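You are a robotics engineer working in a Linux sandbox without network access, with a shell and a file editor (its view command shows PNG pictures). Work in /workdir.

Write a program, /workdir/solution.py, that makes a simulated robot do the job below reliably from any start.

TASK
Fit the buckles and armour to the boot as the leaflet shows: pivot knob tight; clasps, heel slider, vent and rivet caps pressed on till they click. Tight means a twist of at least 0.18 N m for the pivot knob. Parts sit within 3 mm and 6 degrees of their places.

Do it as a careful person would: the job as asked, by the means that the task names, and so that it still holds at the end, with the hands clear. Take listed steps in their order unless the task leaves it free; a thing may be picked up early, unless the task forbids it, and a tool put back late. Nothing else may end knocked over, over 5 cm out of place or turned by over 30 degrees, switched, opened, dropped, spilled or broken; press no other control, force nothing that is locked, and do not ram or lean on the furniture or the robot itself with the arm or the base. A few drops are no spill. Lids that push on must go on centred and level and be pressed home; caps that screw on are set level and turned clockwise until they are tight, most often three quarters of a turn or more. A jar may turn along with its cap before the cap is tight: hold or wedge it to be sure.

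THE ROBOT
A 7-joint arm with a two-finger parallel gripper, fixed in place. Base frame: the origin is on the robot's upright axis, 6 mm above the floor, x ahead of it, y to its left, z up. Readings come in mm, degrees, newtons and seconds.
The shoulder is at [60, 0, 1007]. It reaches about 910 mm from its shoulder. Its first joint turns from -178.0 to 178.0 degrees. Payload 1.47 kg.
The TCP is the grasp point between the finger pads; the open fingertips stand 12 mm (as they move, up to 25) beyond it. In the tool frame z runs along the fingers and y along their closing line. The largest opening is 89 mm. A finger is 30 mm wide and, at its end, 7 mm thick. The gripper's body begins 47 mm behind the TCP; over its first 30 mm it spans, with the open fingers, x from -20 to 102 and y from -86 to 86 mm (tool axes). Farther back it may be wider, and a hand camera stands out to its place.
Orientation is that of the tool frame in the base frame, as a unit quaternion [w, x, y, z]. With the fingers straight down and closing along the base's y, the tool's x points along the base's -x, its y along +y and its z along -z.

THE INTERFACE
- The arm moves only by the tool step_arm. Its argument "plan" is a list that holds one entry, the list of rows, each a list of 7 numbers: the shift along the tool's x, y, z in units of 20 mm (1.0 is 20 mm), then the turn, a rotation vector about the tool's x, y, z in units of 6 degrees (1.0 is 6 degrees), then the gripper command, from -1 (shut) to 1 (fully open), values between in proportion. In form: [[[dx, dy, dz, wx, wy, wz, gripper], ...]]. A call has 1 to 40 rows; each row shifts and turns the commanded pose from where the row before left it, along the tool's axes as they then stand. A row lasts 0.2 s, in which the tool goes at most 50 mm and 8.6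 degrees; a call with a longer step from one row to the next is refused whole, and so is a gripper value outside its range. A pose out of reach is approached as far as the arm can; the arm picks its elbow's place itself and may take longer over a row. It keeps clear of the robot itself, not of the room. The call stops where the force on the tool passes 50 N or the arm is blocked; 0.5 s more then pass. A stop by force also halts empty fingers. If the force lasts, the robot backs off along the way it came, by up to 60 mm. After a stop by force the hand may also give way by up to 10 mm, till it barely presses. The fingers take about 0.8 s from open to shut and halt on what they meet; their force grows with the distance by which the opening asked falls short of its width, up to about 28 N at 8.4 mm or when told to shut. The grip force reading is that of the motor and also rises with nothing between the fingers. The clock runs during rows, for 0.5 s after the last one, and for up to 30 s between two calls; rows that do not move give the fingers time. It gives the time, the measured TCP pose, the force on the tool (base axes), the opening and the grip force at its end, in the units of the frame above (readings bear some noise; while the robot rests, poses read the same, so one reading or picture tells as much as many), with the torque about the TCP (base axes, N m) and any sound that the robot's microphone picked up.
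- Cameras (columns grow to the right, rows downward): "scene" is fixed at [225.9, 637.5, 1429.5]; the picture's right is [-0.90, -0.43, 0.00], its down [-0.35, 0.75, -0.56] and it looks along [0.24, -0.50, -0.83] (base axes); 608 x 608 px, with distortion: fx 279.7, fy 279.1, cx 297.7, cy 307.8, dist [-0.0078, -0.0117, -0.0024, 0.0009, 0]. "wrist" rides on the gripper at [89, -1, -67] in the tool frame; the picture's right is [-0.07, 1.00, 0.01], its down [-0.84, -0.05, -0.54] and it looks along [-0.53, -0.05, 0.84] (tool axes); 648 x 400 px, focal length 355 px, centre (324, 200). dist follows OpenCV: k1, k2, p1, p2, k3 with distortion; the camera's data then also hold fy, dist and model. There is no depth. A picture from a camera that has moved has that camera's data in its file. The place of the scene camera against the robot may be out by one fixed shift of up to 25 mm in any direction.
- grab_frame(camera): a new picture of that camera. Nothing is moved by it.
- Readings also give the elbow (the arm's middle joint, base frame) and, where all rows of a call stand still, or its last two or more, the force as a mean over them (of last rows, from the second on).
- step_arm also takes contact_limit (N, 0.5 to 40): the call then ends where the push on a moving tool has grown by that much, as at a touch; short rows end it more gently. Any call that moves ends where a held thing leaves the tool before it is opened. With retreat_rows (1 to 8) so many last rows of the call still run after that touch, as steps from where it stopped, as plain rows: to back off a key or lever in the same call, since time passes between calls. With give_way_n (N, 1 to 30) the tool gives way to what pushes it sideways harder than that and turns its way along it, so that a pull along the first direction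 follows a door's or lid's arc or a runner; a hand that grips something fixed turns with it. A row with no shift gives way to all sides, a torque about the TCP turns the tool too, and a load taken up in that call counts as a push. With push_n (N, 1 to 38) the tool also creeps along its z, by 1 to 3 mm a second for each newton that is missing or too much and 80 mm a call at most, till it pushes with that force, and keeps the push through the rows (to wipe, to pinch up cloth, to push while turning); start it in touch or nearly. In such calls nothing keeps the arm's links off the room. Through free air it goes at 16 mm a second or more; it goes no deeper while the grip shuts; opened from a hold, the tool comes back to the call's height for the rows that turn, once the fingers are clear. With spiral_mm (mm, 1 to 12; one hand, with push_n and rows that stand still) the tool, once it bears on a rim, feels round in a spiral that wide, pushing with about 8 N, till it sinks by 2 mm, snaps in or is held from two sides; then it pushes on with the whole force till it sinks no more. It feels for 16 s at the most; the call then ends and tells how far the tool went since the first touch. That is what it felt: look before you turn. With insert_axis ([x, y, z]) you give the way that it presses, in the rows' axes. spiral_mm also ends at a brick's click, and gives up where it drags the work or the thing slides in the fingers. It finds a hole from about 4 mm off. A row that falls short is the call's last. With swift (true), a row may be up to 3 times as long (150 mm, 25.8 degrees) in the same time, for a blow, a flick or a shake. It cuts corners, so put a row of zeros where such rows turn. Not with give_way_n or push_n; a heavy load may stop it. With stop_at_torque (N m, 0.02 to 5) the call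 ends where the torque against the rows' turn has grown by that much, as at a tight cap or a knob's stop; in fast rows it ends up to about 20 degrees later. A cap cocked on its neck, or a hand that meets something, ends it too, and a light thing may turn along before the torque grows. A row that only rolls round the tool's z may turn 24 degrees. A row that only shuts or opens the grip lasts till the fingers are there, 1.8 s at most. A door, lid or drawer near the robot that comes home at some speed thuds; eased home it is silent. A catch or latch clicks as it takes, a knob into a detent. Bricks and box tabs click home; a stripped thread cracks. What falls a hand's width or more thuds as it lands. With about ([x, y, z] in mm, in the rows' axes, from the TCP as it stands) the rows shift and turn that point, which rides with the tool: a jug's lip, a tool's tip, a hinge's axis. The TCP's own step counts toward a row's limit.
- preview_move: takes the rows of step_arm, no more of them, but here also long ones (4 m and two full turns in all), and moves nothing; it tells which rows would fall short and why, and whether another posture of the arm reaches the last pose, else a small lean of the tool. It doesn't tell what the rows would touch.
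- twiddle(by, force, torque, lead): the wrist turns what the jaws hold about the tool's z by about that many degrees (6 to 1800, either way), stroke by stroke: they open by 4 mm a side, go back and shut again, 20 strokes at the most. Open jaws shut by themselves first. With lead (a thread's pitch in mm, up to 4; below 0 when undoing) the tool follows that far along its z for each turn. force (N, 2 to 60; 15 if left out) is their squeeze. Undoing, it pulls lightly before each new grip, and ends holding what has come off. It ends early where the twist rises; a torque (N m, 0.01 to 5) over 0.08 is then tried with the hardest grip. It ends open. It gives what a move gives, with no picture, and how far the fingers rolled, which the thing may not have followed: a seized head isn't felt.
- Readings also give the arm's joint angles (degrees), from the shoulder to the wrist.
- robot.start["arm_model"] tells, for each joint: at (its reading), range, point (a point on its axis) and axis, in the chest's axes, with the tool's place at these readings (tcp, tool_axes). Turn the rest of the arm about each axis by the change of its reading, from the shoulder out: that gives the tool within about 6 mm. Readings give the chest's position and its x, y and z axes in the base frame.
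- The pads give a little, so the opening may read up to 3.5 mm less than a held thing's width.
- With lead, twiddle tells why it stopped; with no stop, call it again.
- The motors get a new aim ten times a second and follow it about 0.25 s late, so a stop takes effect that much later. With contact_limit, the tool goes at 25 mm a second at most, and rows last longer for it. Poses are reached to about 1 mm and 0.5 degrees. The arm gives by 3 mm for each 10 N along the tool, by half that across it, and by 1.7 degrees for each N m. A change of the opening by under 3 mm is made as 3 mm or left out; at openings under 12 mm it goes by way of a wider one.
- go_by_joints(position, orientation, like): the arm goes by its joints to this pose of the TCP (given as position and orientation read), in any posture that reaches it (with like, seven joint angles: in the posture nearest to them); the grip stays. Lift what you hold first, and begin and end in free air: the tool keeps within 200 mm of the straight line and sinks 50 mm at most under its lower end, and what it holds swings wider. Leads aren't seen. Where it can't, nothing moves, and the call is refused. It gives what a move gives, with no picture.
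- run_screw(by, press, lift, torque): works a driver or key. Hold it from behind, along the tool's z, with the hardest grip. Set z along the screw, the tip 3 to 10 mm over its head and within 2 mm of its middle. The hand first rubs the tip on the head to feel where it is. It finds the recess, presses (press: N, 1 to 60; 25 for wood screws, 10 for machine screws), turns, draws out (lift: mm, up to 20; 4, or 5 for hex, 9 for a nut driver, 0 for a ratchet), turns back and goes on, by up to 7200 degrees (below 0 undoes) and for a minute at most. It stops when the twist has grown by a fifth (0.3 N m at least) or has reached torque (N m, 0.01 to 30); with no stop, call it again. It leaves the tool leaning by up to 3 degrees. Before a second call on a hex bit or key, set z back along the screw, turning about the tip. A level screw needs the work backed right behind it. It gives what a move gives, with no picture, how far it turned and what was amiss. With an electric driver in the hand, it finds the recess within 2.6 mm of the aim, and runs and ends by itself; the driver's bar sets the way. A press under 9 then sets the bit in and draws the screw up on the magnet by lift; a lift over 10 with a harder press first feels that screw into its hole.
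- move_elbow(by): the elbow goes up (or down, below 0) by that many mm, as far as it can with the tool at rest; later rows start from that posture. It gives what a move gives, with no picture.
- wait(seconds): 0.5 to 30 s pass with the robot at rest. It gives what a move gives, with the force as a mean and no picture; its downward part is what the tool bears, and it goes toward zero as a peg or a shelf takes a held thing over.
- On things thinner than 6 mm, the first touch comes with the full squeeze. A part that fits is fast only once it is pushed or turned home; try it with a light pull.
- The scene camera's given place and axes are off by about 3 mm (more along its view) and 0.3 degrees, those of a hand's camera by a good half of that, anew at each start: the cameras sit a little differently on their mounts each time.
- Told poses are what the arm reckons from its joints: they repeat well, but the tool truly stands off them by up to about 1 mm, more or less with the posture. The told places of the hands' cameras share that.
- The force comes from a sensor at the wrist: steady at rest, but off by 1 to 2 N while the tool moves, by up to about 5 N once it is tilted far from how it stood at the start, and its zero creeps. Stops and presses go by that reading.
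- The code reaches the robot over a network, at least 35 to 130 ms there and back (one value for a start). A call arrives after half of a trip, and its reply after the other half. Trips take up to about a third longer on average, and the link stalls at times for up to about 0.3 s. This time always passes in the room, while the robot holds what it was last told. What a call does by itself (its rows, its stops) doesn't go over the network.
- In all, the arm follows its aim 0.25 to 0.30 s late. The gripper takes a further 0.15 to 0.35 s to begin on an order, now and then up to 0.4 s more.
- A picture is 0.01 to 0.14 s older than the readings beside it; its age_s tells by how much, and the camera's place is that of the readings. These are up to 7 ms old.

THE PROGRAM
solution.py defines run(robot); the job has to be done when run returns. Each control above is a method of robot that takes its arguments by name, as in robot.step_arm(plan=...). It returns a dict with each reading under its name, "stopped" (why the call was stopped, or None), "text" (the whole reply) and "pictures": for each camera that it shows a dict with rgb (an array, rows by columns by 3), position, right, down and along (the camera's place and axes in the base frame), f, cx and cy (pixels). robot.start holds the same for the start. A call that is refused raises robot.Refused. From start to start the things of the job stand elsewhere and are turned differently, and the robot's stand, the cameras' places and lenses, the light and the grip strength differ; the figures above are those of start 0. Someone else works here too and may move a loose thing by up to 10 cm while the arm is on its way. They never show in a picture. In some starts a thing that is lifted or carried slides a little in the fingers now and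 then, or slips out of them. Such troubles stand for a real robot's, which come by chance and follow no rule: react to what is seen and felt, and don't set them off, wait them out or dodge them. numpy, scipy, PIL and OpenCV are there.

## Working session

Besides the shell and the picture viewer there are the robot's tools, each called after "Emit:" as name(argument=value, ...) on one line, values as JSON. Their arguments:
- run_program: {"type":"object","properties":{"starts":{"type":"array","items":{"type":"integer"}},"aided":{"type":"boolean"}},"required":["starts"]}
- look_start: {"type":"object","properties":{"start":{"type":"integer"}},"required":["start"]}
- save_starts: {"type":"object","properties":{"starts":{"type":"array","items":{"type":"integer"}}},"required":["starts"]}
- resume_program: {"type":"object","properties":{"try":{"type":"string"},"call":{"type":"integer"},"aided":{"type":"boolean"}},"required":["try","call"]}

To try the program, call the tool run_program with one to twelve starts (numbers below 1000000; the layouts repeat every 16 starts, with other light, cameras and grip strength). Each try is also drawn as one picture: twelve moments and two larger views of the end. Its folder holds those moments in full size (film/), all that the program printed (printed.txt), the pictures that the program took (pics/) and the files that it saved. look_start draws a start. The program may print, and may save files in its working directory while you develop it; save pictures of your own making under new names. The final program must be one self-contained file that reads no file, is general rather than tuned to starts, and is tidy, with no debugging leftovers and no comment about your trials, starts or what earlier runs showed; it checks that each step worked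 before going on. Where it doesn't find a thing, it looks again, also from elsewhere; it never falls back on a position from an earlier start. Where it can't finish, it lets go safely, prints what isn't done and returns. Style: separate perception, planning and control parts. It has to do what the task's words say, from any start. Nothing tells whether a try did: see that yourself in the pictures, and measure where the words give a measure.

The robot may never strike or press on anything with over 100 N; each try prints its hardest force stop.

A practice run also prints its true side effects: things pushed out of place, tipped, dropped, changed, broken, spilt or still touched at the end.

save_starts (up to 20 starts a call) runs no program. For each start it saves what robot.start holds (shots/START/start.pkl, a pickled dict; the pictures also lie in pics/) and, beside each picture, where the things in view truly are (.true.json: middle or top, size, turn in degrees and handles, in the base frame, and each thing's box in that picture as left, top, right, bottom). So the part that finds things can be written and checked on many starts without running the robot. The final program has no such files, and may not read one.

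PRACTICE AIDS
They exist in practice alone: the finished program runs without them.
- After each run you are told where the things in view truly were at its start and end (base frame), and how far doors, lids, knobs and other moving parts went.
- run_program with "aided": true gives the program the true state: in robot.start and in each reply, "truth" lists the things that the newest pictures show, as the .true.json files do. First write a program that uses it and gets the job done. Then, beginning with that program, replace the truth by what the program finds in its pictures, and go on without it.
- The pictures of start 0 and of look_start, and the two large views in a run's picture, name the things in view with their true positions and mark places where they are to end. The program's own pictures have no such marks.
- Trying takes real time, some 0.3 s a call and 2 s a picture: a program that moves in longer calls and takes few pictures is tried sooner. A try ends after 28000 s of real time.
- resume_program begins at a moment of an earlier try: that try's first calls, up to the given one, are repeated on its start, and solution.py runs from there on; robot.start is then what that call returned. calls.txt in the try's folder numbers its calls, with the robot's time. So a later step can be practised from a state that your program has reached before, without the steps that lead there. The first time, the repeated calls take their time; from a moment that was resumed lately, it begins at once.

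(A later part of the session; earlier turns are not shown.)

```bash
cd /workdir && cat src/b_shapes.py src/c3_parts.py
```

```text
# ======================================================================================
# Shapes: the kit at its drawing size, and the hand
# ======================================================================================

# The boot's frame lies on the table under the pivot stud, x towards the sole, y to the heel.
SEAT = 122.0
BUCKLE_ROWS = (-218.0, -165.0, -112.0)
PINS = np.array([[x, y, 132.4] for x in BUCKLE_ROWS for y in (42, 14)] + [
    [-40, 0, 138.6], [0, 0, 146.4], [66, 42, 128.6], [66, 18, 128.6],
    [60, -55, 127.5], [60, -73, 127.5], [67, -122, 139.2], [67, -162, 139.2]])
KNOB_LEAD, KNOB_THREAD = 1.0, 6.0
PIN_RADIUS, PIN_FLAT, PIN_BEVEL = 3.0, 2.1, 1.2
BOOT_OUTLINE = [(-265, -66), (-110, -54), (-30, -61), (3, -84), (25, -128), (40, -180), (55, -207),
                (103, -219), (110, -205), (109, -12), (122, -11), (122, 76), (88, 77), (84, 70),
                (40, 67), (0, 58), (-45, 58), (-165, 78), (-250, 84)]
BOOT_CROWN = [(-263, -46), (-110, -38), (-30, -40), (12, -64), (38, -108), (52, -165), (62, -185),
              (100, -190), (109, -185), (109, -12), (122, -11), (122, 62), (88, 62), (84, 52),
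              (40, 48), (0, 40), (-45, 40), (-165, 64), (-251, 68)]
TOE_PROP = [(18, -165), (95, -165), (95, -105), (18, -105)]
HOLDER_POST = [(-322, -15), (-262, -15), (-256, 26), (-322, 26)]
HOLDER_FOOT = [(-328, -43), (-272, -43), (-272, 52), (-328, 52)]
BOOT_FLANK = np.mean([BOOT_OUTLINE, BOOT_CROWN], axis=0)
FIXTURE = ((BOOT_CROWN, 19, 20), (BOOT_FLANK, 20, 38), (BOOT_OUTLINE, 37, 88), (BOOT_FLANK, 88, 106),
           (BOOT_CROWN, 106, 119), (HOLDER_POST, 0, 86), (HOLDER_FOOT, 0, 12), (TOE_PROP, 0, 14))


def disc(radius, x=0.0, corners=24):
    return np.array([[x, 0.0] + radius * heading(360.0 * k / corners)[:2] for k in range(corners)])


def oblong(length, width, cut=0.0, x=0.0, y=0.0):
    """A rectangle's outline, anticlockwise, with its corners cut off."""
    a, b = length / 2, width / 2
    half = [(a, b - cut), (a - cut, b), (cut - a, b), (-a, b - cut)] if cut else [(a, b), (-a, b)]
    return np.vstack([half, np.negative(half)]) + [x, y]


def prism(outline, height):
    return [at_height(outline, 0.0), at_height(outline, height)]


def bevelled(length, width, cut, shoulder, height, bevel):
    top = oblong(length - 2 * bevel, width - 2 * bevel, cut - 0.5 * bevel)
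    return prism(oblong(length, width, cut), shoulder) + [at_height(top, height)]


def turned(*profile):
    return [at_height(disc(radius), z) for radius, z in profile]


def holes(xs, top=None, radius=3.2):
    """Holes in the underside, which may go through to a top face."""
    rims = [disc(radius, x, 12) for x in xs]
    return [at_height(rim[::-1], 0) for rim in rims] + [at_height(rim, top) for rim in rims if top]


def slots(count, pitch, length, width, z):
    return [at_height(oblong(width, length, x=(k - (count - 1) / 2) * pitch), z) for k in range(count)]


@dataclass(eq=False)
class Shape:
    """A convex solid lofted through rings, lying on z = 0, with dark marks on top and below."""

    rings: list
    marks: list = field(default_factory=list)
    period: float = 180.0    # the turn after which it looks the same; zero if it is round
    pitch: float = 0.0       # the step along x after which its marks repeat
    shiny: bool = False      # only the face that is turned up stands out
    matt: bool = False       # only the silhouette stands out

    @cached_property
    def corners(self):
        return np.vstack(self.rings)

    @cached_property
    def size(self):
        return np.ptp(self.corners, axis=0)

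    @cached_property
    def centre(self):
        return self.corners.min(0) + self.size / 2

    @cached_property
    def plain(self):
        return replace(self, marks=[])

    @cached_property
    def edges(self):
        """Points on the edges, their directions, both faces' normals, and flags: sharp, mark."""
        rings = np.array(self.rings)
        ahead = np.roll(rings, -1, axis=1)
        sides = unit(np.cross(ahead[:-1] - rings[:-1], rings[1:] - rings[:-1]))
        lid = np.broadcast_to(unit(rings[-1].mean(0) - rings[0].mean(0)), rings[:1].shape)
        faces = np.concatenate([-lid, sides, lid])
        lines = []
        for i, k in np.ndindex(rings.shape[:2]):
            sharp = faces[i, k] @ faces[i + 1, k] < 0.8 and not self.matt
            lines.append((rings[i, k], ahead[i, k], faces[i, k], faces[i + 1, k], sharp, False))
            if i:
                lines.append((rings[i - 1, k], rings[i, k], faces[i, k - 1], faces[i, k], False, False))
        for mark in self.marks:
            facing = UP if mark[0, 2] else -UP
            lines += [(a, b, facing, facing, True, True) for a, b in zip(mark, np.roll(mark, -1, axis=0))
                      if len(mark) > 4 or norm(b - a) > 3]
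        rows = []
        for a, b, *rest in lines:
            count = max(1, round(norm(b - a) / 2.0))
            rows += [(a + (b - a) * (k + 0.5) / count, unit(b - a), *rest) for k in range(count)]
        return [np.array(column) for column in zip(*rows)]

    def from_above(self, up):
        """Which edge points make its outline, and which its marks, with that side up."""
        _, _, face_a, face_b, _, mark = self.edges
        return (face_a @ up > 0.1) != (face_b @ up > 0.1), mark & (face_a @ up > 0.1)


def mirrored(half):
    return np.array(half + [(x, -y) for x, y in half[::-1] if y])


@dataclass(eq=False)
class Kind:
    """A sort of part: how it looks, where it is gripped and how it is fastened."""

    name: str
    shape: Shape
    colour: str
    fastening: str = "laid"    # laid, pressed or screwed
    grip_x: float = 0.0        # where along the part the fingers take it
    grip_z: float = 1.2        # how far over its underside the fingertips end
    slack: float = 3.0         # nearer than this over its seat, it is on its pins
    levels: tuple = (0.0,)     # the heights over the table at which it is kept
    soft: bool = False         # it buckles in a hard grip
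    reversible: bool = False   # both faces are alike

    @property
    def attitudes(self):
        """The ways in which it can lie."""
        on_side = [turn(x=90), turn(x=-90)][:int(self.shape.period // 180)]
        on_end = [turn(y=90)] if self.shape.size[0] < 60 else []
        return [turn()] + ([] if self.reversible else [turn(x=180)]) + on_side + on_end


RIB_PITCH = 4.03
STRAP_OUTLINE = mirrored([(49, 5.2), (44.5, 9), (-37.3, 9), (-48, 5)])
GUARD_OUTLINE = mirrored([(27.2, 0), (22, 16), (8.3, 25.7), (-8.3, 25.7), (-52.2, 10.9), (-57, 0)])
CLASP_RINGS = [at_height(oblong(50 - 2 * inset, 16.8 - 2 * inset, 2.3 - inset / 3), z)
               for inset, z in ((0.9, 0), (0, 0.2), (0, 13.3), (2.5, 16))]
GUARD_STRIPES = [level([-29.1, 13.6 * side, 9.2], 18.2 * side)(at_height(oblong(36, 2), 0)) for side in (1, -1)]

STRAP = Kind("ratchet strap", Shape(prism(STRAP_OUTLINE, 5), holes([38], 5), 360), "grey",
             grip_x=16.0, grip_z=0.8, slack=3.5, levels=(12.0, 0.0))
FRAME = Kind("buckle frame", Shape(prism(oblong(57.8, 24.9), 11), holes([-14, 14], 5, 3.0)), "red", slack=2.5)
CLASP = Kind("buckle clasp", Shape(CLASP_RINGS, slots(7, 5, 10, 2, 16.3), pitch=5, shiny=True), "grey",
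             "pressed", grip_z=7.0)
PAD = Kind("ankle pad", Shape(prism(disc(24, corners=48), 7.8), holes([0], 7.4), 0, matt=True), "yellow",
           grip_z=0.5, slack=18.0, soft=True, reversible=True)
GUARD = Kind("ankle guard", Shape(prism(GUARD_OUTLINE, 9), holes([-40, 0], 9) + GUARD_STRIPES, 360), "white",
             slack=5.0)
KNOB = Kind("pivot knob", Shape(turned((13.4, 0), (13.4, 11.5), (7.3, 14)),
                                [at_height(disc(7.3)[::-1], 14)] + holes([0]), 0), "black", "screwed",
            grip_z=3.5, slack=9.0)
VENT = Kind("air vent", Shape(bevelled(38, 26, 5, 9.2, 13, 3), slots(5, 5, 14, 2, 13.3) + holes([-9, 9]), pitch=5),
            "white", "pressed")
HEEL = Kind("heel slider", Shape(bevelled(46, 30, 5, 9, 14, 3.5), holes([-12, 12])), "red", "pressed")
TOE = Kind("toe slider", Shape(prism(oblong(72, 27, 7), 11), holes([-20, 20], 10.5)), "white",
           slack=10.0, reversible=True)
CAP = Kind("rivet cap", Shape(turned((7.7, 0), (7.7, 9), (4.5, 11.3)), holes([0]), 0), "black", "pressed")
KINDS = (STRAP, FRAME, CLASP, PAD, GUARD, KNOB, VENT, HEEL, TOE, CAP)

# The leaflet's steps: each part with its place on the boot.
STEPS = (
    *[(STRAP, level([x, -24, SEAT], 90)) for x in BUCKLE_ROWS],
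    *[(FRAME, level([x, 28, SEAT + 5], 90)) for x in BUCKLE_ROWS],
    *[(CLASP, level([x, 28, SEAT + 10], 90)) for x in BUCKLE_ROWS],
    (PAD, level([0, 0, SEAT])),
    (GUARD, level([0, 0, SEAT + 8])),
    (KNOB, level([0, 0, SEAT + 17])),
    (VENT, level([60, -64, SEAT], 90)),
    (HEEL, level([66, 30, SEAT], 90)),
    (TOE, level([67, -142, SEAT], 90)),
    *[(CAP, level([67, y, SEAT + 11])) for y in (-162, -122)],
)

SHOULDER = np.array([60.0, 0.0, 1007.0])
WRIST_BEHIND, WRIST_ASIDE = 247.0, 76.0    # from the TCP to the middle of the wrist
WRIST_REACH = (225.0, 636.0)               # from the shoulder to the middle of the wrist
WRIST_RADIUS = 60.0
FULL_OPENING = 88.8
FINGER_HALF_WIDTH, FINGER_THICKNESS = 15.0, 7.0


def fingertip(opening):
    """How far the fingertips stand beyond the TCP; they swing on links of 55 mm."""
    return np.sqrt(55.0 ** 2 - (opening / 2 - 9.0) ** 2) - 30.0


def tip_corners(opening):
    half = opening / 2 + FINGER_THICKNESS
    return grid([-FINGER_HALF_WIDTH, FINGER_HALF_WIDTH], [-half, half], [fingertip(opening)])


def finger_outlines(opening):
    """Corners of the space that each finger hides from the wrist camera, in the tool frame."""
    half, tip = opening / 2, fingertip(opening)
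    section = np.vstack([grid([-16, 16], [half - 0.5, half + 8], [tip + 0.5]),
                         grid([-16, 16], [half - 0.5, half + 16], [tip - 12, tip - 70])])
    return [section, section * [1, -1, 1]]


def hand_boxes(opening):
    """The hand as boxes in the tool frame, each given by two opposite corners."""
    half, tip = opening / 2, fingertip(opening)
    knuckle = 57.0 + 0.65 * half
    finger = np.array([[[-15, half, tip - 20], [15, half + 9, tip]],
                       [[-17, half, tip - 65], [17, half + 15, tip - 20]]])
    body = [[[-18, -half - 32, -50], [18, half + 32, tip - 55]],
            [[-21, -knuckle, -105], [21, knuckle, -47]],
            [[-40, -57, -260], [40, 57, -78]],
            [[-66, -48, -135], [-30, 48, -80]],
            [[30, -10, -135], [75, 10, -85]],
            [[66, -26, -108], [114, 26, -58]]]
    return np.vstack([finger, finger * [1, -1, 1], body])


HAND_CORNERS = np.vstack([grid(*box.T) for box in hand_boxes(FULL_OPENING) if box[:, 2].max() < -46])


# ======================================================================================
# Perception: the loose parts
# ======================================================================================

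BOOT_SHADE = 0.6    # by this much the boot's tone is darker than the table's


def visible_edges(shape, scale, pose, view):
    """The edge points that the view can show, in the part's frame, with directions and flags."""
    points, directions, face_a, face_b, sharp, mark = shape.edges
    points = points * scale
    to_eye = unit(pose.inverse()(view.camera.p) - points)
    a, b = (face_a * to_eye).sum(1), (face_b * to_eye).sum(1)
    up = pose.upper_side
    if shape.shiny:
        keep = np.maximum(face_a @ up, face_b @ up) > 0.99
    else:
        flank = np.maximum(a, b) * abs(shape.size @ up) / view.pixel_size(pose.p)
        keep = ((a > 0) != (b > 0)) | ((a > 0) & sharp)
        keep &= (points @ up > (points @ up).min() + 0.01) | (flank > 3.0)
    keep = np.where(mark, a > 0.4, keep) & view.sees(pose(points))
    return points[keep], directions[keep], mark[keep]


def edge_normals(view, pose, points, directions):
    pixels = view.project(pose(points))
    along = unit(view.project(pose(points + 0.1 * directions)) - pixels)
    return pixels, np.column_stack([-along[:, 1], along[:, 0]])


def edge_strength(view, pixels, normals, mark, sigma):
    """The contrast across edges; a mark's brightness counts only where it is the darker side."""
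    gx, gy = view.gradient(sigma)
    slope = sample(gx, pixels) * normals[..., :1] + sample(gy, pixels) * normals[..., 1:]
    grey = slope.mean(-1)
    colour = 1.4 * norm(slope - grey[..., None])
    return np.hypot(np.where(mark, np.maximum(grey, 0), grey), colour)


def search_pose(views, shape, scale, pose, shifts, spins):
    """The best of all given shifts of a part and turns about its middle, both in its own axes."""
    edges = [[a[::2] for a in visible_edges(shape, scale, pose, view)] for view in views]
    moves, middle = shifts @ pose.R.T, shape.centre * scale
    best, best_score = pose, 0.0
    for spin in spins:
        tried, score = pose @ Pose(middle, turn(*spin)) @ Pose(-middle), np.zeros(len(moves))
        for view, (points, directions, mark) in zip(views, edges):
            normals = edge_normals(view, tried, points, directions)[1]
            strength = edge_strength(view, view.project(tried(points) + moves[:, None]), normals, mark, 1.3)
            score += (strength / (strength + 0.06)).sum(1)
        if score.max() > best_score:
            best, best_score = tried.shifted(moves[score.argmax()]), score.max()
    return best


def match_edges(view, shape, scale, pose, reach):
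    """For each visible edge point: the picture's edge next to it, its normal and a weight."""
    points, directions, mark = visible_edges(shape, scale, pose, view)
    pixels, normals = edge_normals(view, pose, points, directions)
    steps = span(reach, 0.25)
    profile = edge_strength(view, pixels + steps[:, None, None] * normals, normals, mark, 0.8)
    profile = np.pad(profile, ((0, 0), (0, 1)))
    profile = cv2.GaussianBlur(profile, (1, 13), 0, sigmaY=2.0)[:, :-1]
    best = (profile * np.exp(-(steps[:, None] / reach) ** 2)).argmax(0)
    column = np.arange(len(points))
    for _ in range(4):
        best = np.clip(best, 1, len(steps) - 2)
        best += np.argmax([profile[best + k, column] for k in (-1, 0, 1)], axis=0) - 1
    inside = (best > 0) & (best < len(steps) - 1)
    before, top, after = (profile[np.clip(best, 1, len(steps) - 2) + k, column] for k in (-1, 0, 1))
    between = np.clip((after - before) / np.maximum(4 * top - 2 * (before + after), 1e-9), -1, 1)
    found = pixels + (steps[best] + 0.25 * between)[:, None] * normals
    return points, found, normals, inside * top ** 2 / (top ** 2 + 0.035 ** 2), mark


def fit_pose(views, shape, scale, pose, free, reaches=(3.0, 2.0, 1.5)):
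    """Refines the listed freedoms of a pose; gives it with the share of edges that agree."""
    def misses(x):
        move = np.zeros(6)
        move[free] = x
        moved = pose @ small_move(move)
        return moved, np.concatenate([((view.project(moved(points)) - found) * normals).sum(1)
                                      for view, (points, found, normals, _, _) in zip(views, matches)])
< truncated lines 313-352 >
...oints(self):
        return self.pose(self.kind.shape.edges[0] * self.scale)

    @cached_property
    def box(self):
        """A level frame under the part, x along its length, and its size in that frame."""
        shape = self.kind.shape
        upright = abs(self.pose.upper_side).argmax()
        axes = [axis for axis in range(3) if axis != upright] + [upright]
        size = shape.size[axes] * self.scale
        length = self.pose.R[:, axes[0]] if shape.period or upright == 2 else np.cross(self.pose.R[:, 2], UP)
        return level(self.centre - size[2] / 2 * UP, bearing(length)), size

    @property
    def is_blank(self):
        """Whether the side that is turned up bears no marks."""
        return not self.kind.shape.from_above(self.pose.upper_side)[1].any()

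    @property
    def on_pins(self):
        """The part as it looks when pins fill its holes."""
        return replace(self, kind=replace(self.kind, shape=self.kind.shape.plain))

    def moved(self, by):
        return replace(self, pose=by @ self.pose)

    def covers(self, point):
        frame, size = self.box
        return bool((abs((point - self.centre) @ frame.R) < size / 2 + 2)[:2].all())

    def overlaps(self, other):
        return self.covers(other.centre) or other.covers(self.centre)


def has_colour(colour, tone, ground):
    """Whether tones are of a named colour, given the brightness of what lies around."""
    red, yellow = tone[..., 0] - tone[..., 1], tone[..., 1] - tone[..., 2]
    light = tone.mean(-1) - ground
    plain = (abs(red) < 0.22) & (abs(yellow) < 0.28)
    return {"red": red > 0.4,
            "yellow": (red < 0.45) & (yellow > 0.45),
            "black": plain & (light < -0.33),
            "grey": plain & (light > -0.55),
            "white": plain & (light > -0.2)}[colour]


def looks_right(view, part, on_boot=False, spill=0.12):
    """Whether the part has its colour and, if that stands out, it ends at the outline."""
    shape = part.kind.shape
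    ring = shape.edges[0][shape.from_above(part.pose.upper_side)[0]] * part.scale
    outward = ring - ring.mean(0)
    body = np.vstack([ring - share * outward for share in (0.15, 0.25, 0.4)])
    tone = np.median(sample(view.tone, view.project(part.pose(body))), axis=0)
    around = sample(view.tone, view.project(part.pose(ring + 12 * unit(outward)))).mean(-1)
    colour, ground = part.kind.colour, np.percentile(around, 65) + on_boot * BOOT_SHADE
    if not has_colour(colour, tone, ground):
        return False
    if colour in ("grey", "white") or on_boot:
        return True
    outside = np.ones(view.clear.shape, np.uint8)
    cv2.fillConvexPoly(outside, cv2.convexHull(np.round(view.project(part.corners)).astype(np.int32)), 0)
    margin = 1.5 + 1.5 / view.pixel_size(part.centre)
    rim = (abs(cv2.distanceTransform(outside, cv2.DIST_L2, 3) - margin) < 0.7) & (view.clear > 0)
    if colour == "black":
        ground = tone.mean() + 0.55
    return bool(rim.any() and has_colour(colour, view.tone[rim], ground).mean() < spill)


def refit(view, part, reach=3.0, spin=6.0):
    """The part as the view shows it on the same level, close to where it is thought to be."""
    shape = part.kind.shape
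    step = float(np.clip(1.5 * view.pixel_size(part.centre), 0.7, 1.5))
    *free, upright = np.argsort(abs(part.pose.upper_side))
    turns = bool(shape.period or upright != 2)
    shifts = grid(span(reach + shape.pitch * (upright == 2), step), span(reach, step)) @ np.eye(3)[free]
    spins = span(spin * turns, 2)[:, None] * np.eye(3)[upright]
    pose = search_pose([view], shape, part.scale, part.pose, shifts, spins)
    pose, score = fit_pose([view], shape, part.scale, pose, free + [3 + upright] * turns)
    return replace(part, pose=pose, score=score)


def refit_held(view, held):
    """A part that is squared up between the fingers, as far down them as the view shows it."""
    view, shape = view.halved, held.kind.shape
    slides = (span(3.6, 0.6)[:, None] - 1.8) * UP
    pose = search_pose([view], shape, held.scale, view.tool @ held.pose, slides, [(0, 0, 0)])
    pose, score = fit_pose([view], shape, held.scale, pose, [2])
    return replace(held, pose=view.tool.inverse() @ pose, score=score)


def hides(view, part, point, margin=0.0):
    """Whether a point shows within a part's outline, or nearer to it than the margin."""
    outline = cv2.convexHull(view.project(part.corners).astype(np.float32))
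    return cv2.pointPolygonTest(outline, tuple(view.project(point)), True) > -margin / view.pixel_size(point)


class Overhead:
    """A view of things on one level, redrawn as if from straight above."""

    STEP = 1.5

    def __init__(self, view, boot, centre, reach, on_boot=False):
        self.view, self.scale, self.on_boot = view, boot.scale, on_boot
        self.floor = boot.table + on_boot * SEAT * boot.scale
        self.places, self.tone, self.valid = view.plan(self.floor + 12, centre, reach, self.STEP)
        gx, gy = slopes(blur(self.tone, 0.6))
        doubled = ((gx + 1j * gy) ** 2).mean(-1)
        doubled *= cv2.erode(self.valid.astype(np.uint8), np.ones((5, 5), np.uint8)) / (abs(doubled) + 0.04 ** 2)
        self.edge_directions = [blur(image.astype(np.float32), 0.6) for image in (doubled.real, doubled.imag)]
        self.ground = cv2.medianBlur((self.tone.mean(-1) * 40).astype(np.uint8), 41) / 40.0 + on_boot * BOOT_SHADE

    def outline_scores(self, points, along, period):
        """How well an outline fits at each cell, and at which turn it fits best."""
        points, along = (a[:, :2] @ [1, 1j] for a in (points / self.STEP, along))
        half = int(abs(points).max()) + 1
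        yaws = np.arange(0, period or 1, min(15.0, 180.0 / half))
        scores = []
        for spin in np.exp(1j * np.radians(yaws)):
            kernel = np.zeros((2 * half + 1,) * 2, complex)
            cells = np.round(points * spin) + half * (1 + 1j)
            np.add.at(kernel, (cells.imag.astype(int), cells.real.astype(int)), -(along * spin) ** 2)
            scores.append(sum(cv2.filter2D(image, -1, weights.astype(np.float32) / (abs(along) ** 2).sum())
                              for image, weights in zip(self.edge_directions, (kernel.real, kernel.imag))))
        return np.max(scores, axis=0), yaws[np.argmax(scores, axis=0)]

    def guesses(self, kind, attitude, levels, most):
        """Parts that may lie here in that attitude, on one of the levels over the floor."""
        shape, scale = kind.shape, self.scale
        tinted = (has_colour(kind.colour, self.tone, self.ground) & self.valid).astype(np.float32)
        tinted = blur(tinted, 0.3 * abs(attitude @ shape.size)[:2].min() / self.STEP) > 0.25
        if not tinted.any():
            return
        points, along = (a @ attitude.T for a in shape.edges[:2])
        outline, marks = shape.from_above(attitude[2])
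        period = shape.period if abs(attitude[2, 2]) > 0.5 else 360
        score, yaw = self.outline_scores(points[outline | marks] * scale, along[outline | marks], period)
        bottom, rim = points[:, 2].min() * scale, points[outline, 2].mean() * scale
        for cell in zip(*peaks(score * tinted, 2, 0.25, most)):
            for flip, floor in product((0, 180) if period == 360 else (0,), self.floor + np.array(levels)):
                spot = self.view.on_plane(self.view.project(self.places[cell]), floor + rim - bottom)
                middle = level(spot - rim * UP, yaw[cell])(attitude @ shape.centre * scale)
                pose = Pose(middle, turn(z=yaw[cell] + flip) @ attitude) @ Pose(-shape.centre * scale)
                yield Part(kind, pose, scale)


def find_parts(view, kinds, boot, centre, reach):
    """All parts of the given kinds that the view shows lying upright where they are kept."""
    overhead, found = Overhead(view, boot, centre, reach), []
    for kind in kinds:
        for guess in overhead.guesses(kind, turn(), kind.levels, 14):
            part = refit(view, guess, reach=4.5)
            if part.score > 0.35 and view.sees(part.corners).mean() > 0.8 and looks_right(view, part):
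                found.append(part)
    return best_apart(found)


def refit_freely(views, part, depth=18.0):
    """The part at any height and lean that the views agree on; the first shows it about as given."""
    shape, pose = part.kind.shape, part.pose
    ray = unit(part.centre - views[0].camera.p)
    for shifts, spins in ((span(depth, 2)[:, None] * ray, grid(span(24, 12), span(24, 12), [0])),
                          (grid(*[span(4, 2)] * 3), np.vstack([[0, 0, 0], np.diag([8, 8, 4]), -np.diag([8, 8, 4])]))):
        pose = search_pose(views, shape, part.scale, pose, shifts @ pose.R, spins @ pose.R)
    free = [0, 1, 2, 3, 4, 5] if shape.period else [0, 1, 2, 3, 4]
    pose, score = fit_pose(views, shape, part.scale, pose, free)
    return replace(part, pose=pose, score=score, astray=True)


def is_ribbed(views, strap):
    """Whether a strap shows the fine ribs of its upper side."""
    xs = np.arange(-36, 19, 0.25)
    face = strap.pose(grid(xs, span(4, 1), [2.5 + 2.5 * strap.pose.upper_side[2]]) * strap.scale)
    pitches = RIB_PITCH / np.array([1.0, 0.65, 0.75, 0.82, 1.18, 1.3])
    profiles = np.array([sample(view.tone, view.project(face)).reshape(len(xs), -1).mean(1) for view in views])
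    profiles = (profiles - profiles.mean(1, keepdims=True)) * np.hanning(len(xs)) / len(xs)
    ripples = abs(profiles @ np.exp(2j * np.pi * xs[:, None] / pitches))
    return bool((ripples[:, 0] > 2.5 * ripples[:, 1:].mean(1) + 0.0006).any())


def evidence(views, part):
    """How much speaks for a part's pose; a blank face says less than a marked one."""
    up = part.pose.upper_side
    if part.kind is STRAP and up[2] and is_ribbed(views, part) != (up[2] > 0):
        return part.score / 2
    return np.sqrt(0.3 * part.score) if part.is_blank else part.score


def may_be(stray, part):
    """Whether what seems a stray may well be a known part."""
    apart = stray.centre - part.centre
    alike = stray.kind.colour == part.kind.colour and abs(apart[2]) < 0.4 * (stray.box[1] + part.box[1])[2]
    return norm(apart) < 5 or (stray.overlaps(part) and (alike or (stray.is_blank and norm(apart) < 25)))


def find_strays(views, kind, bench, centre, reach, hints):
    """Every way in which the views may show a part of this kind on the table or the boot."""
    for first, on_boot in product(views, (False, True)):
        overhead = Overhead(first, bench.boot, centre, reach + 0.7 * kind.shape.size[0], on_boot)
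        guesses = [hint for hint in hints if abs(hint.centre[2] - overhead.floor) < 60]
        for attitude in kind.attitudes:
            guesses += overhead.guesses(kind, attitude, [0.0], 2 + int(reach / 40))
        for guess in guesses:
            showing = [view for view in sorted(views, key=lambda view: view is not first)
                       if view.sees(guess.centre) and not bench.hides(view.camera.p, guess.centre)]
            if first in showing and len(showing) > 1 and looks_right(first, guess, on_boot, 0.5):
                part = refit_freely(showing, guess)
                part.score = evidence(showing, part)
                if part.score > 0.35 and looks_right(first, part, on_boot):
                    yield part


def likely_strays(views, kind, bench, centre, reach, hints=()):
    """The strays that aren't known yet, best first; in doubt they lie as hinted, or upright."""
    upper_side = hints[0].pose.upper_side if hints else UP
    parts = [replace(part, score=part.score + 0.04 * (part.pose.upper_side @ upper_side > 0))
             for part in find_strays(views, kind, bench, centre, reach, hints)
             if norm((part.centre - centre) * FLAT) < 1.3 * reach and bench.is_new(part)]
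    return best_apart([part for part in parts if part.score > 0.42])


def settled(views, stray, boot):
    """A stray as an ordinary part, if it lies upright where such parts are kept."""
    if stray.pose.tilt > 15:
        return stray
    parts = [part for view in views for part in find_parts(view, [stray.kind], boot, stray.centre, 90)
             if norm(part.centre - stray.centre) < 2.5]
    return max(parts, key=lambda part: part.score, default=stray)


def best_apart(parts):
    """Of parts that claim the same place, the one that explains the most."""
    kept = []
    for part in sorted(parts, key=lambda p: -p.score * p.kind.shape.size[0] ** 0.2):
        if not any(part.overlaps(other) for other in kept):
            kept.append(part)
    return kept


def stereo_points(views):
    """Points in the room, from features that two of the views share."""
    sift, matcher = cv2.SIFT_create(contrastThreshold=0.02), cv2.BFMatcher()
    features = [(view, *sift.detectAndCompute(view.rgb.mean(-1).astype(np.uint8), view.clear.astype(np.uint8)))
                for view in views]
    points = [np.zeros((0, 3))]
    for (a, keys_a, looks_a), (b, keys_b, looks_b) in combinations(features, 2):
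        base = b.camera.p - a.camera.p
        if min(len(keys_a), len(keys_b)) < 10 or norm(base) < 60:
            continue
        pairs = [m for m, n in matcher.knnMatch(looks_a, looks_b, k=2) if m.distance < 0.8 * n.distance]
        if not pairs:
            continue
        ray_a = unit(a.rays(np.array([keys_a[m.queryIdx].pt for m in pairs])))
        ray_b = unit(b.rays(np.array([keys_b[m.trainIdx].pt for m in pairs])))
        across = np.cross(ray_a, ray_b)
        depth = (np.cross(base, ray_b) * across).sum(1) / np.maximum(norm(across) ** 2, 1e-9)
        meet = (abs(unit(across) @ base) < 2.5) & (depth > 80)
        points.append((a.camera.p + depth[:, None] * ray_a)[meet])
    return np.vstack(points)


def find_leaflet(views, boot):
    """Points that cover the leaflet's leaning face, or None if the views don't show it."""
    points = stereo_points(views)
    local = boot.local(points)
    off_boot = np.array([cv2.pointPolygonTest(np.float32(BOOT_OUTLINE), (x, y), True) < -15
                         for x, y, _ in local], bool)
    points = points[off_boot & (local[:, 2] > 20) & (local[:, 2] < 300) & (norm(local) < 750)]
    if len(points) < 40:
        return None
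    trios = points[np.random.default_rng(0).integers(len(points), size=(3, 600))]
    normals = unit(np.cross(trios[1] - trios[0], trios[2] - trios[0]))
    near = abs(points @ normals.T - (trios[0] * normals).sum(1)) < 3.0
    near &= (abs(normals[:, 2]) < 0.8) & (norm(normals) > 0.5)
    points = points[near[:, near.sum(0).argmax()]]
    if len(points) < 40:
        return None
    middle = points.mean(0)
    normal = np.linalg.svd(points - middle, full_matrices=False)[2][2]
    across = unit(np.cross(normal, UP))
    rise = np.cross(across, normal)
    side = (points - middle) @ across
    heights = np.arange(0, 275 * boot.scale, 7) + boot.table - middle[2]
    return middle + grid(np.arange(side.min() - 40, side.max() + 40, 8), heights) @ [across, rise / rise[2]]
```

```bash
cd /workdir && cat x_log.py x3.py tr.sh st.py t8.py smoke.py ed.py; ls
```

```text
import pickle, sys, time
LOG=[]; TRUTH={}; G={}
np.set_printoptions(precision=2,suppress=True,linewidth=170)
_f=open('trace.txt','w')
def trace(*a): _print(*a,file=_f,flush=True)
def _l(self):
    y=self.robot.grab_frame(camera="wrist")
    tag='/'.join(sys._getframe(k).f_code.co_name for k in (2,1))
    LOG.append(dict(tag=tag,call=G.get('n'),pic=y['pictures']['wrist'],truth=y.get('truth'),corr=(self.correction.p,self.correction.R),read={k:v for k,v in self.reply.items() if k not in('pictures','truth','text')}))
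    TRUTH['now']=y.get('truth') or []
    return View(y['pictures']['wrist'], self.pose, self.opening, self.correction)
Arm.look=_l
_r=Arm.read
def _rd(self,reply,aim=None):
    self.reply=reply; return _r(self,reply,aim)
Arm.read=_rd
_mb=measure_boot
def measure_boot(arm,boot):
    b=_mb(arm,boot); LOG[0]['boot']=(b.pose.p,b.pose.yaw,b.scale); trace('boot',b.pose.p,round(b.pose.yaw,2),round(b.scale,4),arm.correction.p,turn_vector(arm.correction.R)); return b
class Spy:
    STD=('clock','position','orientation','force:','ft_torque','gripper_width','finger_force','joint angles','elbow','joints allow','chest','truth','mean force')
    def __init__(s,r): s.r=r; s.start=r.start; s.Refused=r.Refused; G['n']=0
    def __getattr__(s,name):
        def f(**k):
            G['n']+=1; y=getattr(s.r,name)(**k)
            st=[sys._getframe(i).f_code.co_name for i in (3,2,1)]
            if name=='grab_frame': trace('#%d pic %d'%(G['n'],len(LOG))); return y
            o={a:b for a,b in k.items() if a not in('plan','position','orientation','like')}
            ex=' | '.join(l for l in y['text'].split('\n') if not l.startswith(s.STD))
            ex=ex.replace('the force on the tool changed by as much as was asked','touch').split('; the commanded')[0]+(' | '+ex.split('| ')[-1] if '; the commanded' in ex and '; the commanded' not in ex.split('| ')[-1] else '')
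            trace('#%d'%G['n'],'/'.join(st[:2]),len(k.get('plan',[[]])[0]),o or '',y.get('position'),'F',y.get('force'),'w',y.get('gripper_width'),y.get('finger_force'),np.round(y.get('joint angles',[0])).astype(int).tolist(),ex)
            return y
        return f
def logged(run):
    def f(robot):
        try: run(Spy(robot))
        finally: pickle.dump(LOG,open('log.pkl','wb'))
    return f
def truth_of(part,tool):
    c=[t for t in TRUTH['now'] if t['name']==part.kind.name and norm(t['centre']-part.centre)<22]
    return 'T %s tilt %s'%(((c[0]['centre']-part.centre)@tool.R).round(1),c[0]['tilt']) if c else 'T none'
def spy(name,show,cls=None):
    f=getattr(cls,name) if cls else globals()[name]
    def g(*a,**k):
        t=time.process_time(); r=f(*a,**k); G['dt']=time.process_time()-t
        who=sys._getframe(1).f_code.co_name; show(who,r,*a); return r
    g.__code__=g.__code__.replace(co_name=name)
    setattr(cls,name,g) if cls else globals().__setitem__(name,g)
def ps(p,b=None):
    t=[t for t in TRUTH.get('now',[]) if t['name']==p.kind.name and norm(t['centre']-p.centre)<22]
    return '[%s %.2f t%d %s%s%s]'%(p.kind.name[-5:],p.score,p.pose.tilt,G['boot'].local(p.centre).round().astype(int).tolist(),' A' if p.astray else '',' T d%.1f t%d'%(norm(t[0]['centre']-p.centre),t[0]['tilt']) if t else '')
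def _refit(who,r,view,part,*a):
    if who=='approach': trace('near',round(r.score,2),r.pose.p-part.pose.p,ps(r))
    if who=='is_seated': trace('check',round(r.score,2),(r.pose.p-part.pose.p)@view.tool.R,round(wrap(r.pose.yaw-part.pose.yaw),2),truth_of(part,view.tool))
spy('refit',_refit)
spy('measure_boot',lambda w,r,*a:G.update(boot=r))
spy('refit_freely',lambda w,r,v,p,*a: w=='is_seated' and trace('second',round(r.score,2),r.centre-p.centre,round(r.pose.angle_to(p.pose),1)))
spy('refit_held',lambda w,r,v,h: trace('hover',round(r.score,2),h.pose.p,round(r.pose.p[2]-h.pose.p[2],2),truth_of(h.moved(v.tool),v.tool)))
spy('best_grasp',lambda w,g,b,p,gs,least: least<4 and trace('move',w,ps(p),g and 'y%d%+d t%d l%d a%d w%d c%.0f'%(g.yaw,g.skew,g.tilt,g.lean,g.along,g.width,clearance(g.pose(p,1),g.opening,b.obstacles(p.box[0].p[2],p))),'%.0fs'%G['dt']))
spy('likely_strays',lambda w,r,v,k,b,c,*a: trace('strays',w,b.boot.local(c).round(),*map(ps,r[:4]),'%.0fs'%G['dt']))
spy('settled',lambda w,r,*a: trace('settled',ps(r)))
spy('survey',lambda w,r,s: trace('survey',len(s.bench.leaflet),*[ps(p) for k in KINDS for p in s.bench.loose if p.kind is k]),Lookout)
spy('gap',lambda w,r,s,goal: trace('gap',goal.inverse()(s.arm.pose.p)),Fitter)
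spy('drift',lambda w,r,s,v,*a: trace('drift',(r@v.tool.R)[:2],len(s.drifts)),Fitter)
spy('grip',lambda w,r,s,p,g: trace('grip',round(s.arm.opening-g.width,2),s.arm.squeeze,'tips',round(lowest_tip(s.arm.pose,s.arm.opening)-p.box[0].p[2],1)),Picker)
_fit=Fitter.fit
def fit(self,kind,place): trace('=====',kind.name); return _fit(self,kind,place)
Fitter.fit=fit
_print=print
def print(*a): trace('TROUBLE',*a); _print(' '.join(map(str,a))[:90])
run=logged(run)
#!/bin/bash
# tr.sh run_start [regex]
sed -n '/=====/,$p' /workdir/runs/${1/_/_start}/trace.txt | grep -E "${2:-^[^#]|spiral|lead|heard}" | sed -E 's/([0-9]\.[0-9]{2})[0-9]+/\1/g; s/np.float64//g; s/ +/ /g' | uniq | cut -c1-${3:-300}
import sys,re,glob,collections,numpy as np
D=collections.defaultdict(lambda:collections.defaultdict(list))
for f in sum([sorted(glob.glob(f'runs/{r}_*/trace.txt')) for r in sys.argv[1:]],[]):
    k=None
    for l in open(f):
        if l.startswith('====='): k=l[6:].strip()
        elif k and l[0]!='#':
            n=[float(x) for x in re.findall(r'-?\d+\.?\d*(?:e-?\d+)?',l.replace('float64',''))]; w=l.split()[0]
            if w=='check': D[k]['cs']+=n[:1]; D[k]['cx']+=n[1:2]; D[k]['cy']+=n[2:3]; D[k]['yaw']+=n[4:5]; D[k]['lastgap']+=[g]
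            if w=='hover': D[k]['hs']+=n[:1]; D[k]['slide']+=n[4:5]
            if w=='near': D[k]['near']+=n[:1]
            if w=='top': D[k]['top']+=n[:1]
            if w=='touch': D[k]['touch']+=n[:1]
            if w=='gap': g=-n[2]
for k,d in D.items(): print(k,' | '.join('%s %.2g %.2g %.2g'%(a,min(v),np.median(v),max(v))+(' n%d'%len(v) if a=='top' else '') for a,v in d.items()))
from dd import *
import time,sys,os
if not os.path.exists('v/lay.pkl'):
    D=dict(DATA); D.update({11:'runs/009_start11/log.pkl',15:'runs/009_start15/log.pkl'}); out={}
    for i in sorted(D): b,V,T=load(D[i]); out[i]=(b,T)
    pickle.dump(out,open('v/lay.pkl','wb'))
LAY=pickle.load(open('v/lay.pkl','rb'))
def bench(i):
    b,T=LAY[i]; B=Bench(b); B.loose=[Part(*truth_pose(t,b),b.scale) for t in T if truth_pose(t,b)[0]]; B.note_rest(); return B
def gs(g): return 'y%d%+d t%d l%d a%d'%(g.yaw,g.skew,g.tilt,g.lean,g.along)
if __name__=='__main__':
  for i in LAY:
    B=bench(i); b=B.boot; out=[]; t=time.time(); n=0
    for k,pl in STEPS:
        P=[p for p in B.loose if p.kind is k]
        if not P: continue
        G=[best_grasp(B,p,fitting_grasps(p),4) for p in P]; j=np.argmax([g is not None for g in G]); p=P[j]
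        if not G[j]:
            g=best_grasp(B,p,moving_grasps(p),2); n+=1
            c=g and clearance(g.pose(p,1),g.opening,B.obstacles(p.pose.p[2],p)); B.loose.remove(p)
            f=g and free_spot(B,g.pose(p,1),p.moved(g.pose(p,1).inverse()),g.opening)
            if not g or not f or c<9 or g.lean or g.skew or g.along: out.append('%s r%d '%(p.kind.name.replace(' slider','').split()[-1],radius(p.centre))+('NONE' if not g else gs(g)+' c%d d%s'%(c,f and int(norm(f.p-p.centre)))))
        else: B.loose.remove(p)
        B.fitted.append(Part(k,B.seat(pl),b.scale))
    print(i,n,'%.0fs'%(time.time()-t),' | '.join(out),flush=True)
import pickle,os,numpy as np
L=pickle.load(open('/workdir/runs/020_start5/log.pkl','rb'))[:30]
os.chdir('/tmp'); import sys; sys.path.insert(0,'/workdir'); import solution as S
class R:
    class Refused(Exception): pass
    i=0; start=L[0]['read']
    def grab_frame(s,camera):
        if camera=='scene': return {'pictures':pickle.load(open('/workdir/shots/5/start.pkl','rb'))['pictures']}
        l=L[s.i]; s.i+=1; return dict(l['read'],pictures={'wrist':l['pic']},truth=l['truth'],text='')
r=R()
def nxt(self,*a,**k):
    if r.i>25: print('ok'); os._exit(0)
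    self.read(L[r.i]['read'])
S.Arm.follow=S.Arm.go_elbow_up=nxt; S.Arm.push=lambda *a,**k:None
S.run(r)
def sub(f,a,b):
    f='/workdir/src/'+f+'.py'; s=open(f).read(); assert s.count(a)==1,(f,a,s.count(a)); open(f,'w').write(s.replace(a,b))
P0.npy
Q.npy
build.py
dd.py
dv.py
ed.py
hull.npy
kin.py
lib0.py
p1.py
p2.py
p3.py
p4.py
p5.py
p6.py
p7.py
p8.py
pics
runs
shots
smoke.py
sol.py
solution.py
src
src_v18
src_v22
st.py
start0
t1.py
t10.py
t11.py
t12.py
t13.py
t14.py
t15.py
t16.py
t17.py
t18.py
t2.py
t20.py
t21.py
t22.py
t23.py
t24.py
t25.py
t26.py
t27.py
t28.py
t3.py
t4.py
t5.py
t6.py
t7.py
t8.py
t9.py
tr.sh
trace.txt
v
vw.py
x1.py
x2.py
x3.py
x_log.py
xd.py
xe.py
xk.py
```

```bash
cd /workdir && grep -n -E "^#(18[5-9]|19[0-9]|20[0-2]) |^move|TROUBLE" runs/026_start3/trace.txt | tail -40 | cut -c1-330; cat kin.py | head -60
```

```text
178:move fetch [frame 0.91 t0 [-376, -33, 6] T d1.2 t0] y90+0 t0 l0 a0 w56 c19 0s
185:TROUBLE buckle frame: it is no longer where it was
240:#185 go/follow 2  [490.9, 415.2, 928.9] F [-0.4, 0.1, 0.3] w 24.5 27.9 [44, 27, 0, 88, 0, 66, -2] 
241:#186 feel/follow 37 {'contact_limit': 6.0} [491.2, 415.0, 898.6] F [-0.3, 0.2, 0.4] w 24.5 27.9 [44, 28, 0, 90, 0, 62, -2] stopped in row 36: touch
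245:#187 set_opening/follow 1  [491.2, 415.0, 898.5] F [-0.3, 0.3, 0.1] w 32.9 0.1 [44, 28, 0, 90, 0, 62, -2] 
246:#188 go/follow 2  [491.0, 415.3, 947.3] F [-0.6, 0.2, -0.1] w 32.9 0.0 [43, 26, 1, 85, 0, 69, -2] 
247:#189 pic 47
250:#190 go/follow 1  [491.1, 415.4, 947.7] F [-0.5, 0.1, -0.1] w 32.9 0.2 [43, 26, 1, 85, 0, 69, -2] 
251:#191 go/follow 11  [366.9, 327.2, 947.1] F [0.1, 0.6, -0.6] w 32.9 0.1 [34, -9, 4, 135, 31, 48, -84] 
252:#192 pic 48
253:move fetch [clasp 0.61 t0 [-197, -80, 8] T d1.3 t0] y0+0 t52 l0 a-14 w16 c15 3s
254:#193 set_opening/follow 1  [366.8, 327.3, 947.1] F [0.1, 0.6, -0.6] w 32.9 0.0 [34, -9, 4, 135, 31, 48, -84] 
255:#194 go/follow 17  [308.6, 364.1, 946.1] F [1.1, 0.6, 0.7] w 32.9 0.1 [5, -31, 68, 163, 32, -12, 13] 
256:#195 come_down/travel 0  [308.6, 365.0, 946.6] F [1.1, 0.5, 0.9] w 32.9 0.0 [1, -36, 58, 164, -21, -12, 55] 
257:#196 go/follow 6  [308.3, 364.6, 886.3] F [0.9, 0.5, 0.8] w 32.9 0.0 [-21, -28, 95, 165, 23, -26, 26] out of reach, approached as far as the arm can: row 4 (row 4: the arm would meet the robot's body; short by 30.0 mm and 0.0 degrees)
258:TROUBLE buckle clasp: the arm fell short
259:#197 go/follow 4  [298.4, 357.3, 895.4] F [1.2, 0.7, 0.7] w 32.9 0.1 [-11, -28, 87, 167, 26, -24, 24] out of reach, approached as far as the arm can: row 1 (row 1: the arm would meet the robot's body; short by 4.0 mm and 0.0 degrees)
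260:TROUBLE buckle clasp: the arm fell short
261:#198 go/follow 3  [298.1, 358.1, 896.0] F [1.1, 0.7, 0.8] w 32.9 0.0 [-11, -28, 87, 166, 26, -23, 24] out of reach, approached as far as the arm can: row 1 (row 1: the arm would meet the robot's body; short by 20.0 mm and 0.0 degrees)
262:TROUBLE buckle clasp: the arm fell short
263:#199 go/follow 3  [298.1, 358.0, 896.0] F [1.0, 0.7, 0.7] w 32.9 0.1 [-11, -28, 87, 166, 26, -23, 24] out of reach, approached as far as the arm can: row 1 (row 1: the arm would meet the robot's body; short by 20.0 mm and 0.0 degrees)
264:TROUBLE buckle clasp: the arm fell short
265:#200 go/follow 3  [298.1, 358.0, 896.0] F [1.0, 0.7, 0.7] w 32.9 0.0 [-11, -28, 87, 166, 26, -23, 24] out of reach, approached as far as the arm can: row 1 (row 1: the arm would meet the robot's body; short by 20.0 mm and 0.0 degrees)
266:TROUBLE buckle clasp: the arm fell short
267:#201 go/follow 3  [298.1, 358.0, 896.0] F [1.1, 0.6, 0.7] w 32.9 0.1 [-11, -28, 87, 166, 26, -23, 24] out of reach, approached as far as the arm can: row 1 (row 1: the arm would meet the robot's body; short by 20.0 mm and 0.0 degrees)
268:TROUBLE buckle clasp: the arm fell short
269:#202 go/follow 3  [298.1, 358.0, 896.0] F [1.1, 0.6, 0.6] w 32.9 0.0 [-11, -28, 87, 166, 26, -23, 24] out of reach, approached as far as the arm can: row 1 (row 1: the arm would meet the robot's body; short by 20.0 mm and 0.0 degrees)
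270:TROUBLE buckle clasp: the arm fell short
272:TROUBLE buckle clasp: the arm fell short
273:TROUBLE Stopped, as the buckle clasp would not go on. Not fitted: buckle clasp, buckle clasp, buckle clasp, ankle pad, ankle guard, pivot knob, air vent, heel slider, toe slider, rivet cap, rivet cap.
275:TROUBLE withdrawing: the arm fell short
277:TROUBLE withdrawing: the arm fell short
279:TROUBLE withdrawing: the arm fell short
import numpy as np
from scipy.spatial.transform import Rotation as Rot
def fk(m,q,chest=np.array([0,0,1007.])):
    R=np.eye(3); t=np.zeros(3); pts=[]
    for a,p,q0,qi in zip(m['axis'],m['point'],m['at'],q):
        a=np.array(a);p=np.array(p); pts.append(R@p+t+chest)
        Ri=Rot.from_rotvec(a/np.linalg.norm(a)*np.radians(qi-q0)).as_matrix()
        t=R@(p-Ri@p)+t; R=R@Ri
    return R@m['tcp']+t+chest, R@np.array(m['tool_axes']).T, np.array(pts)
```

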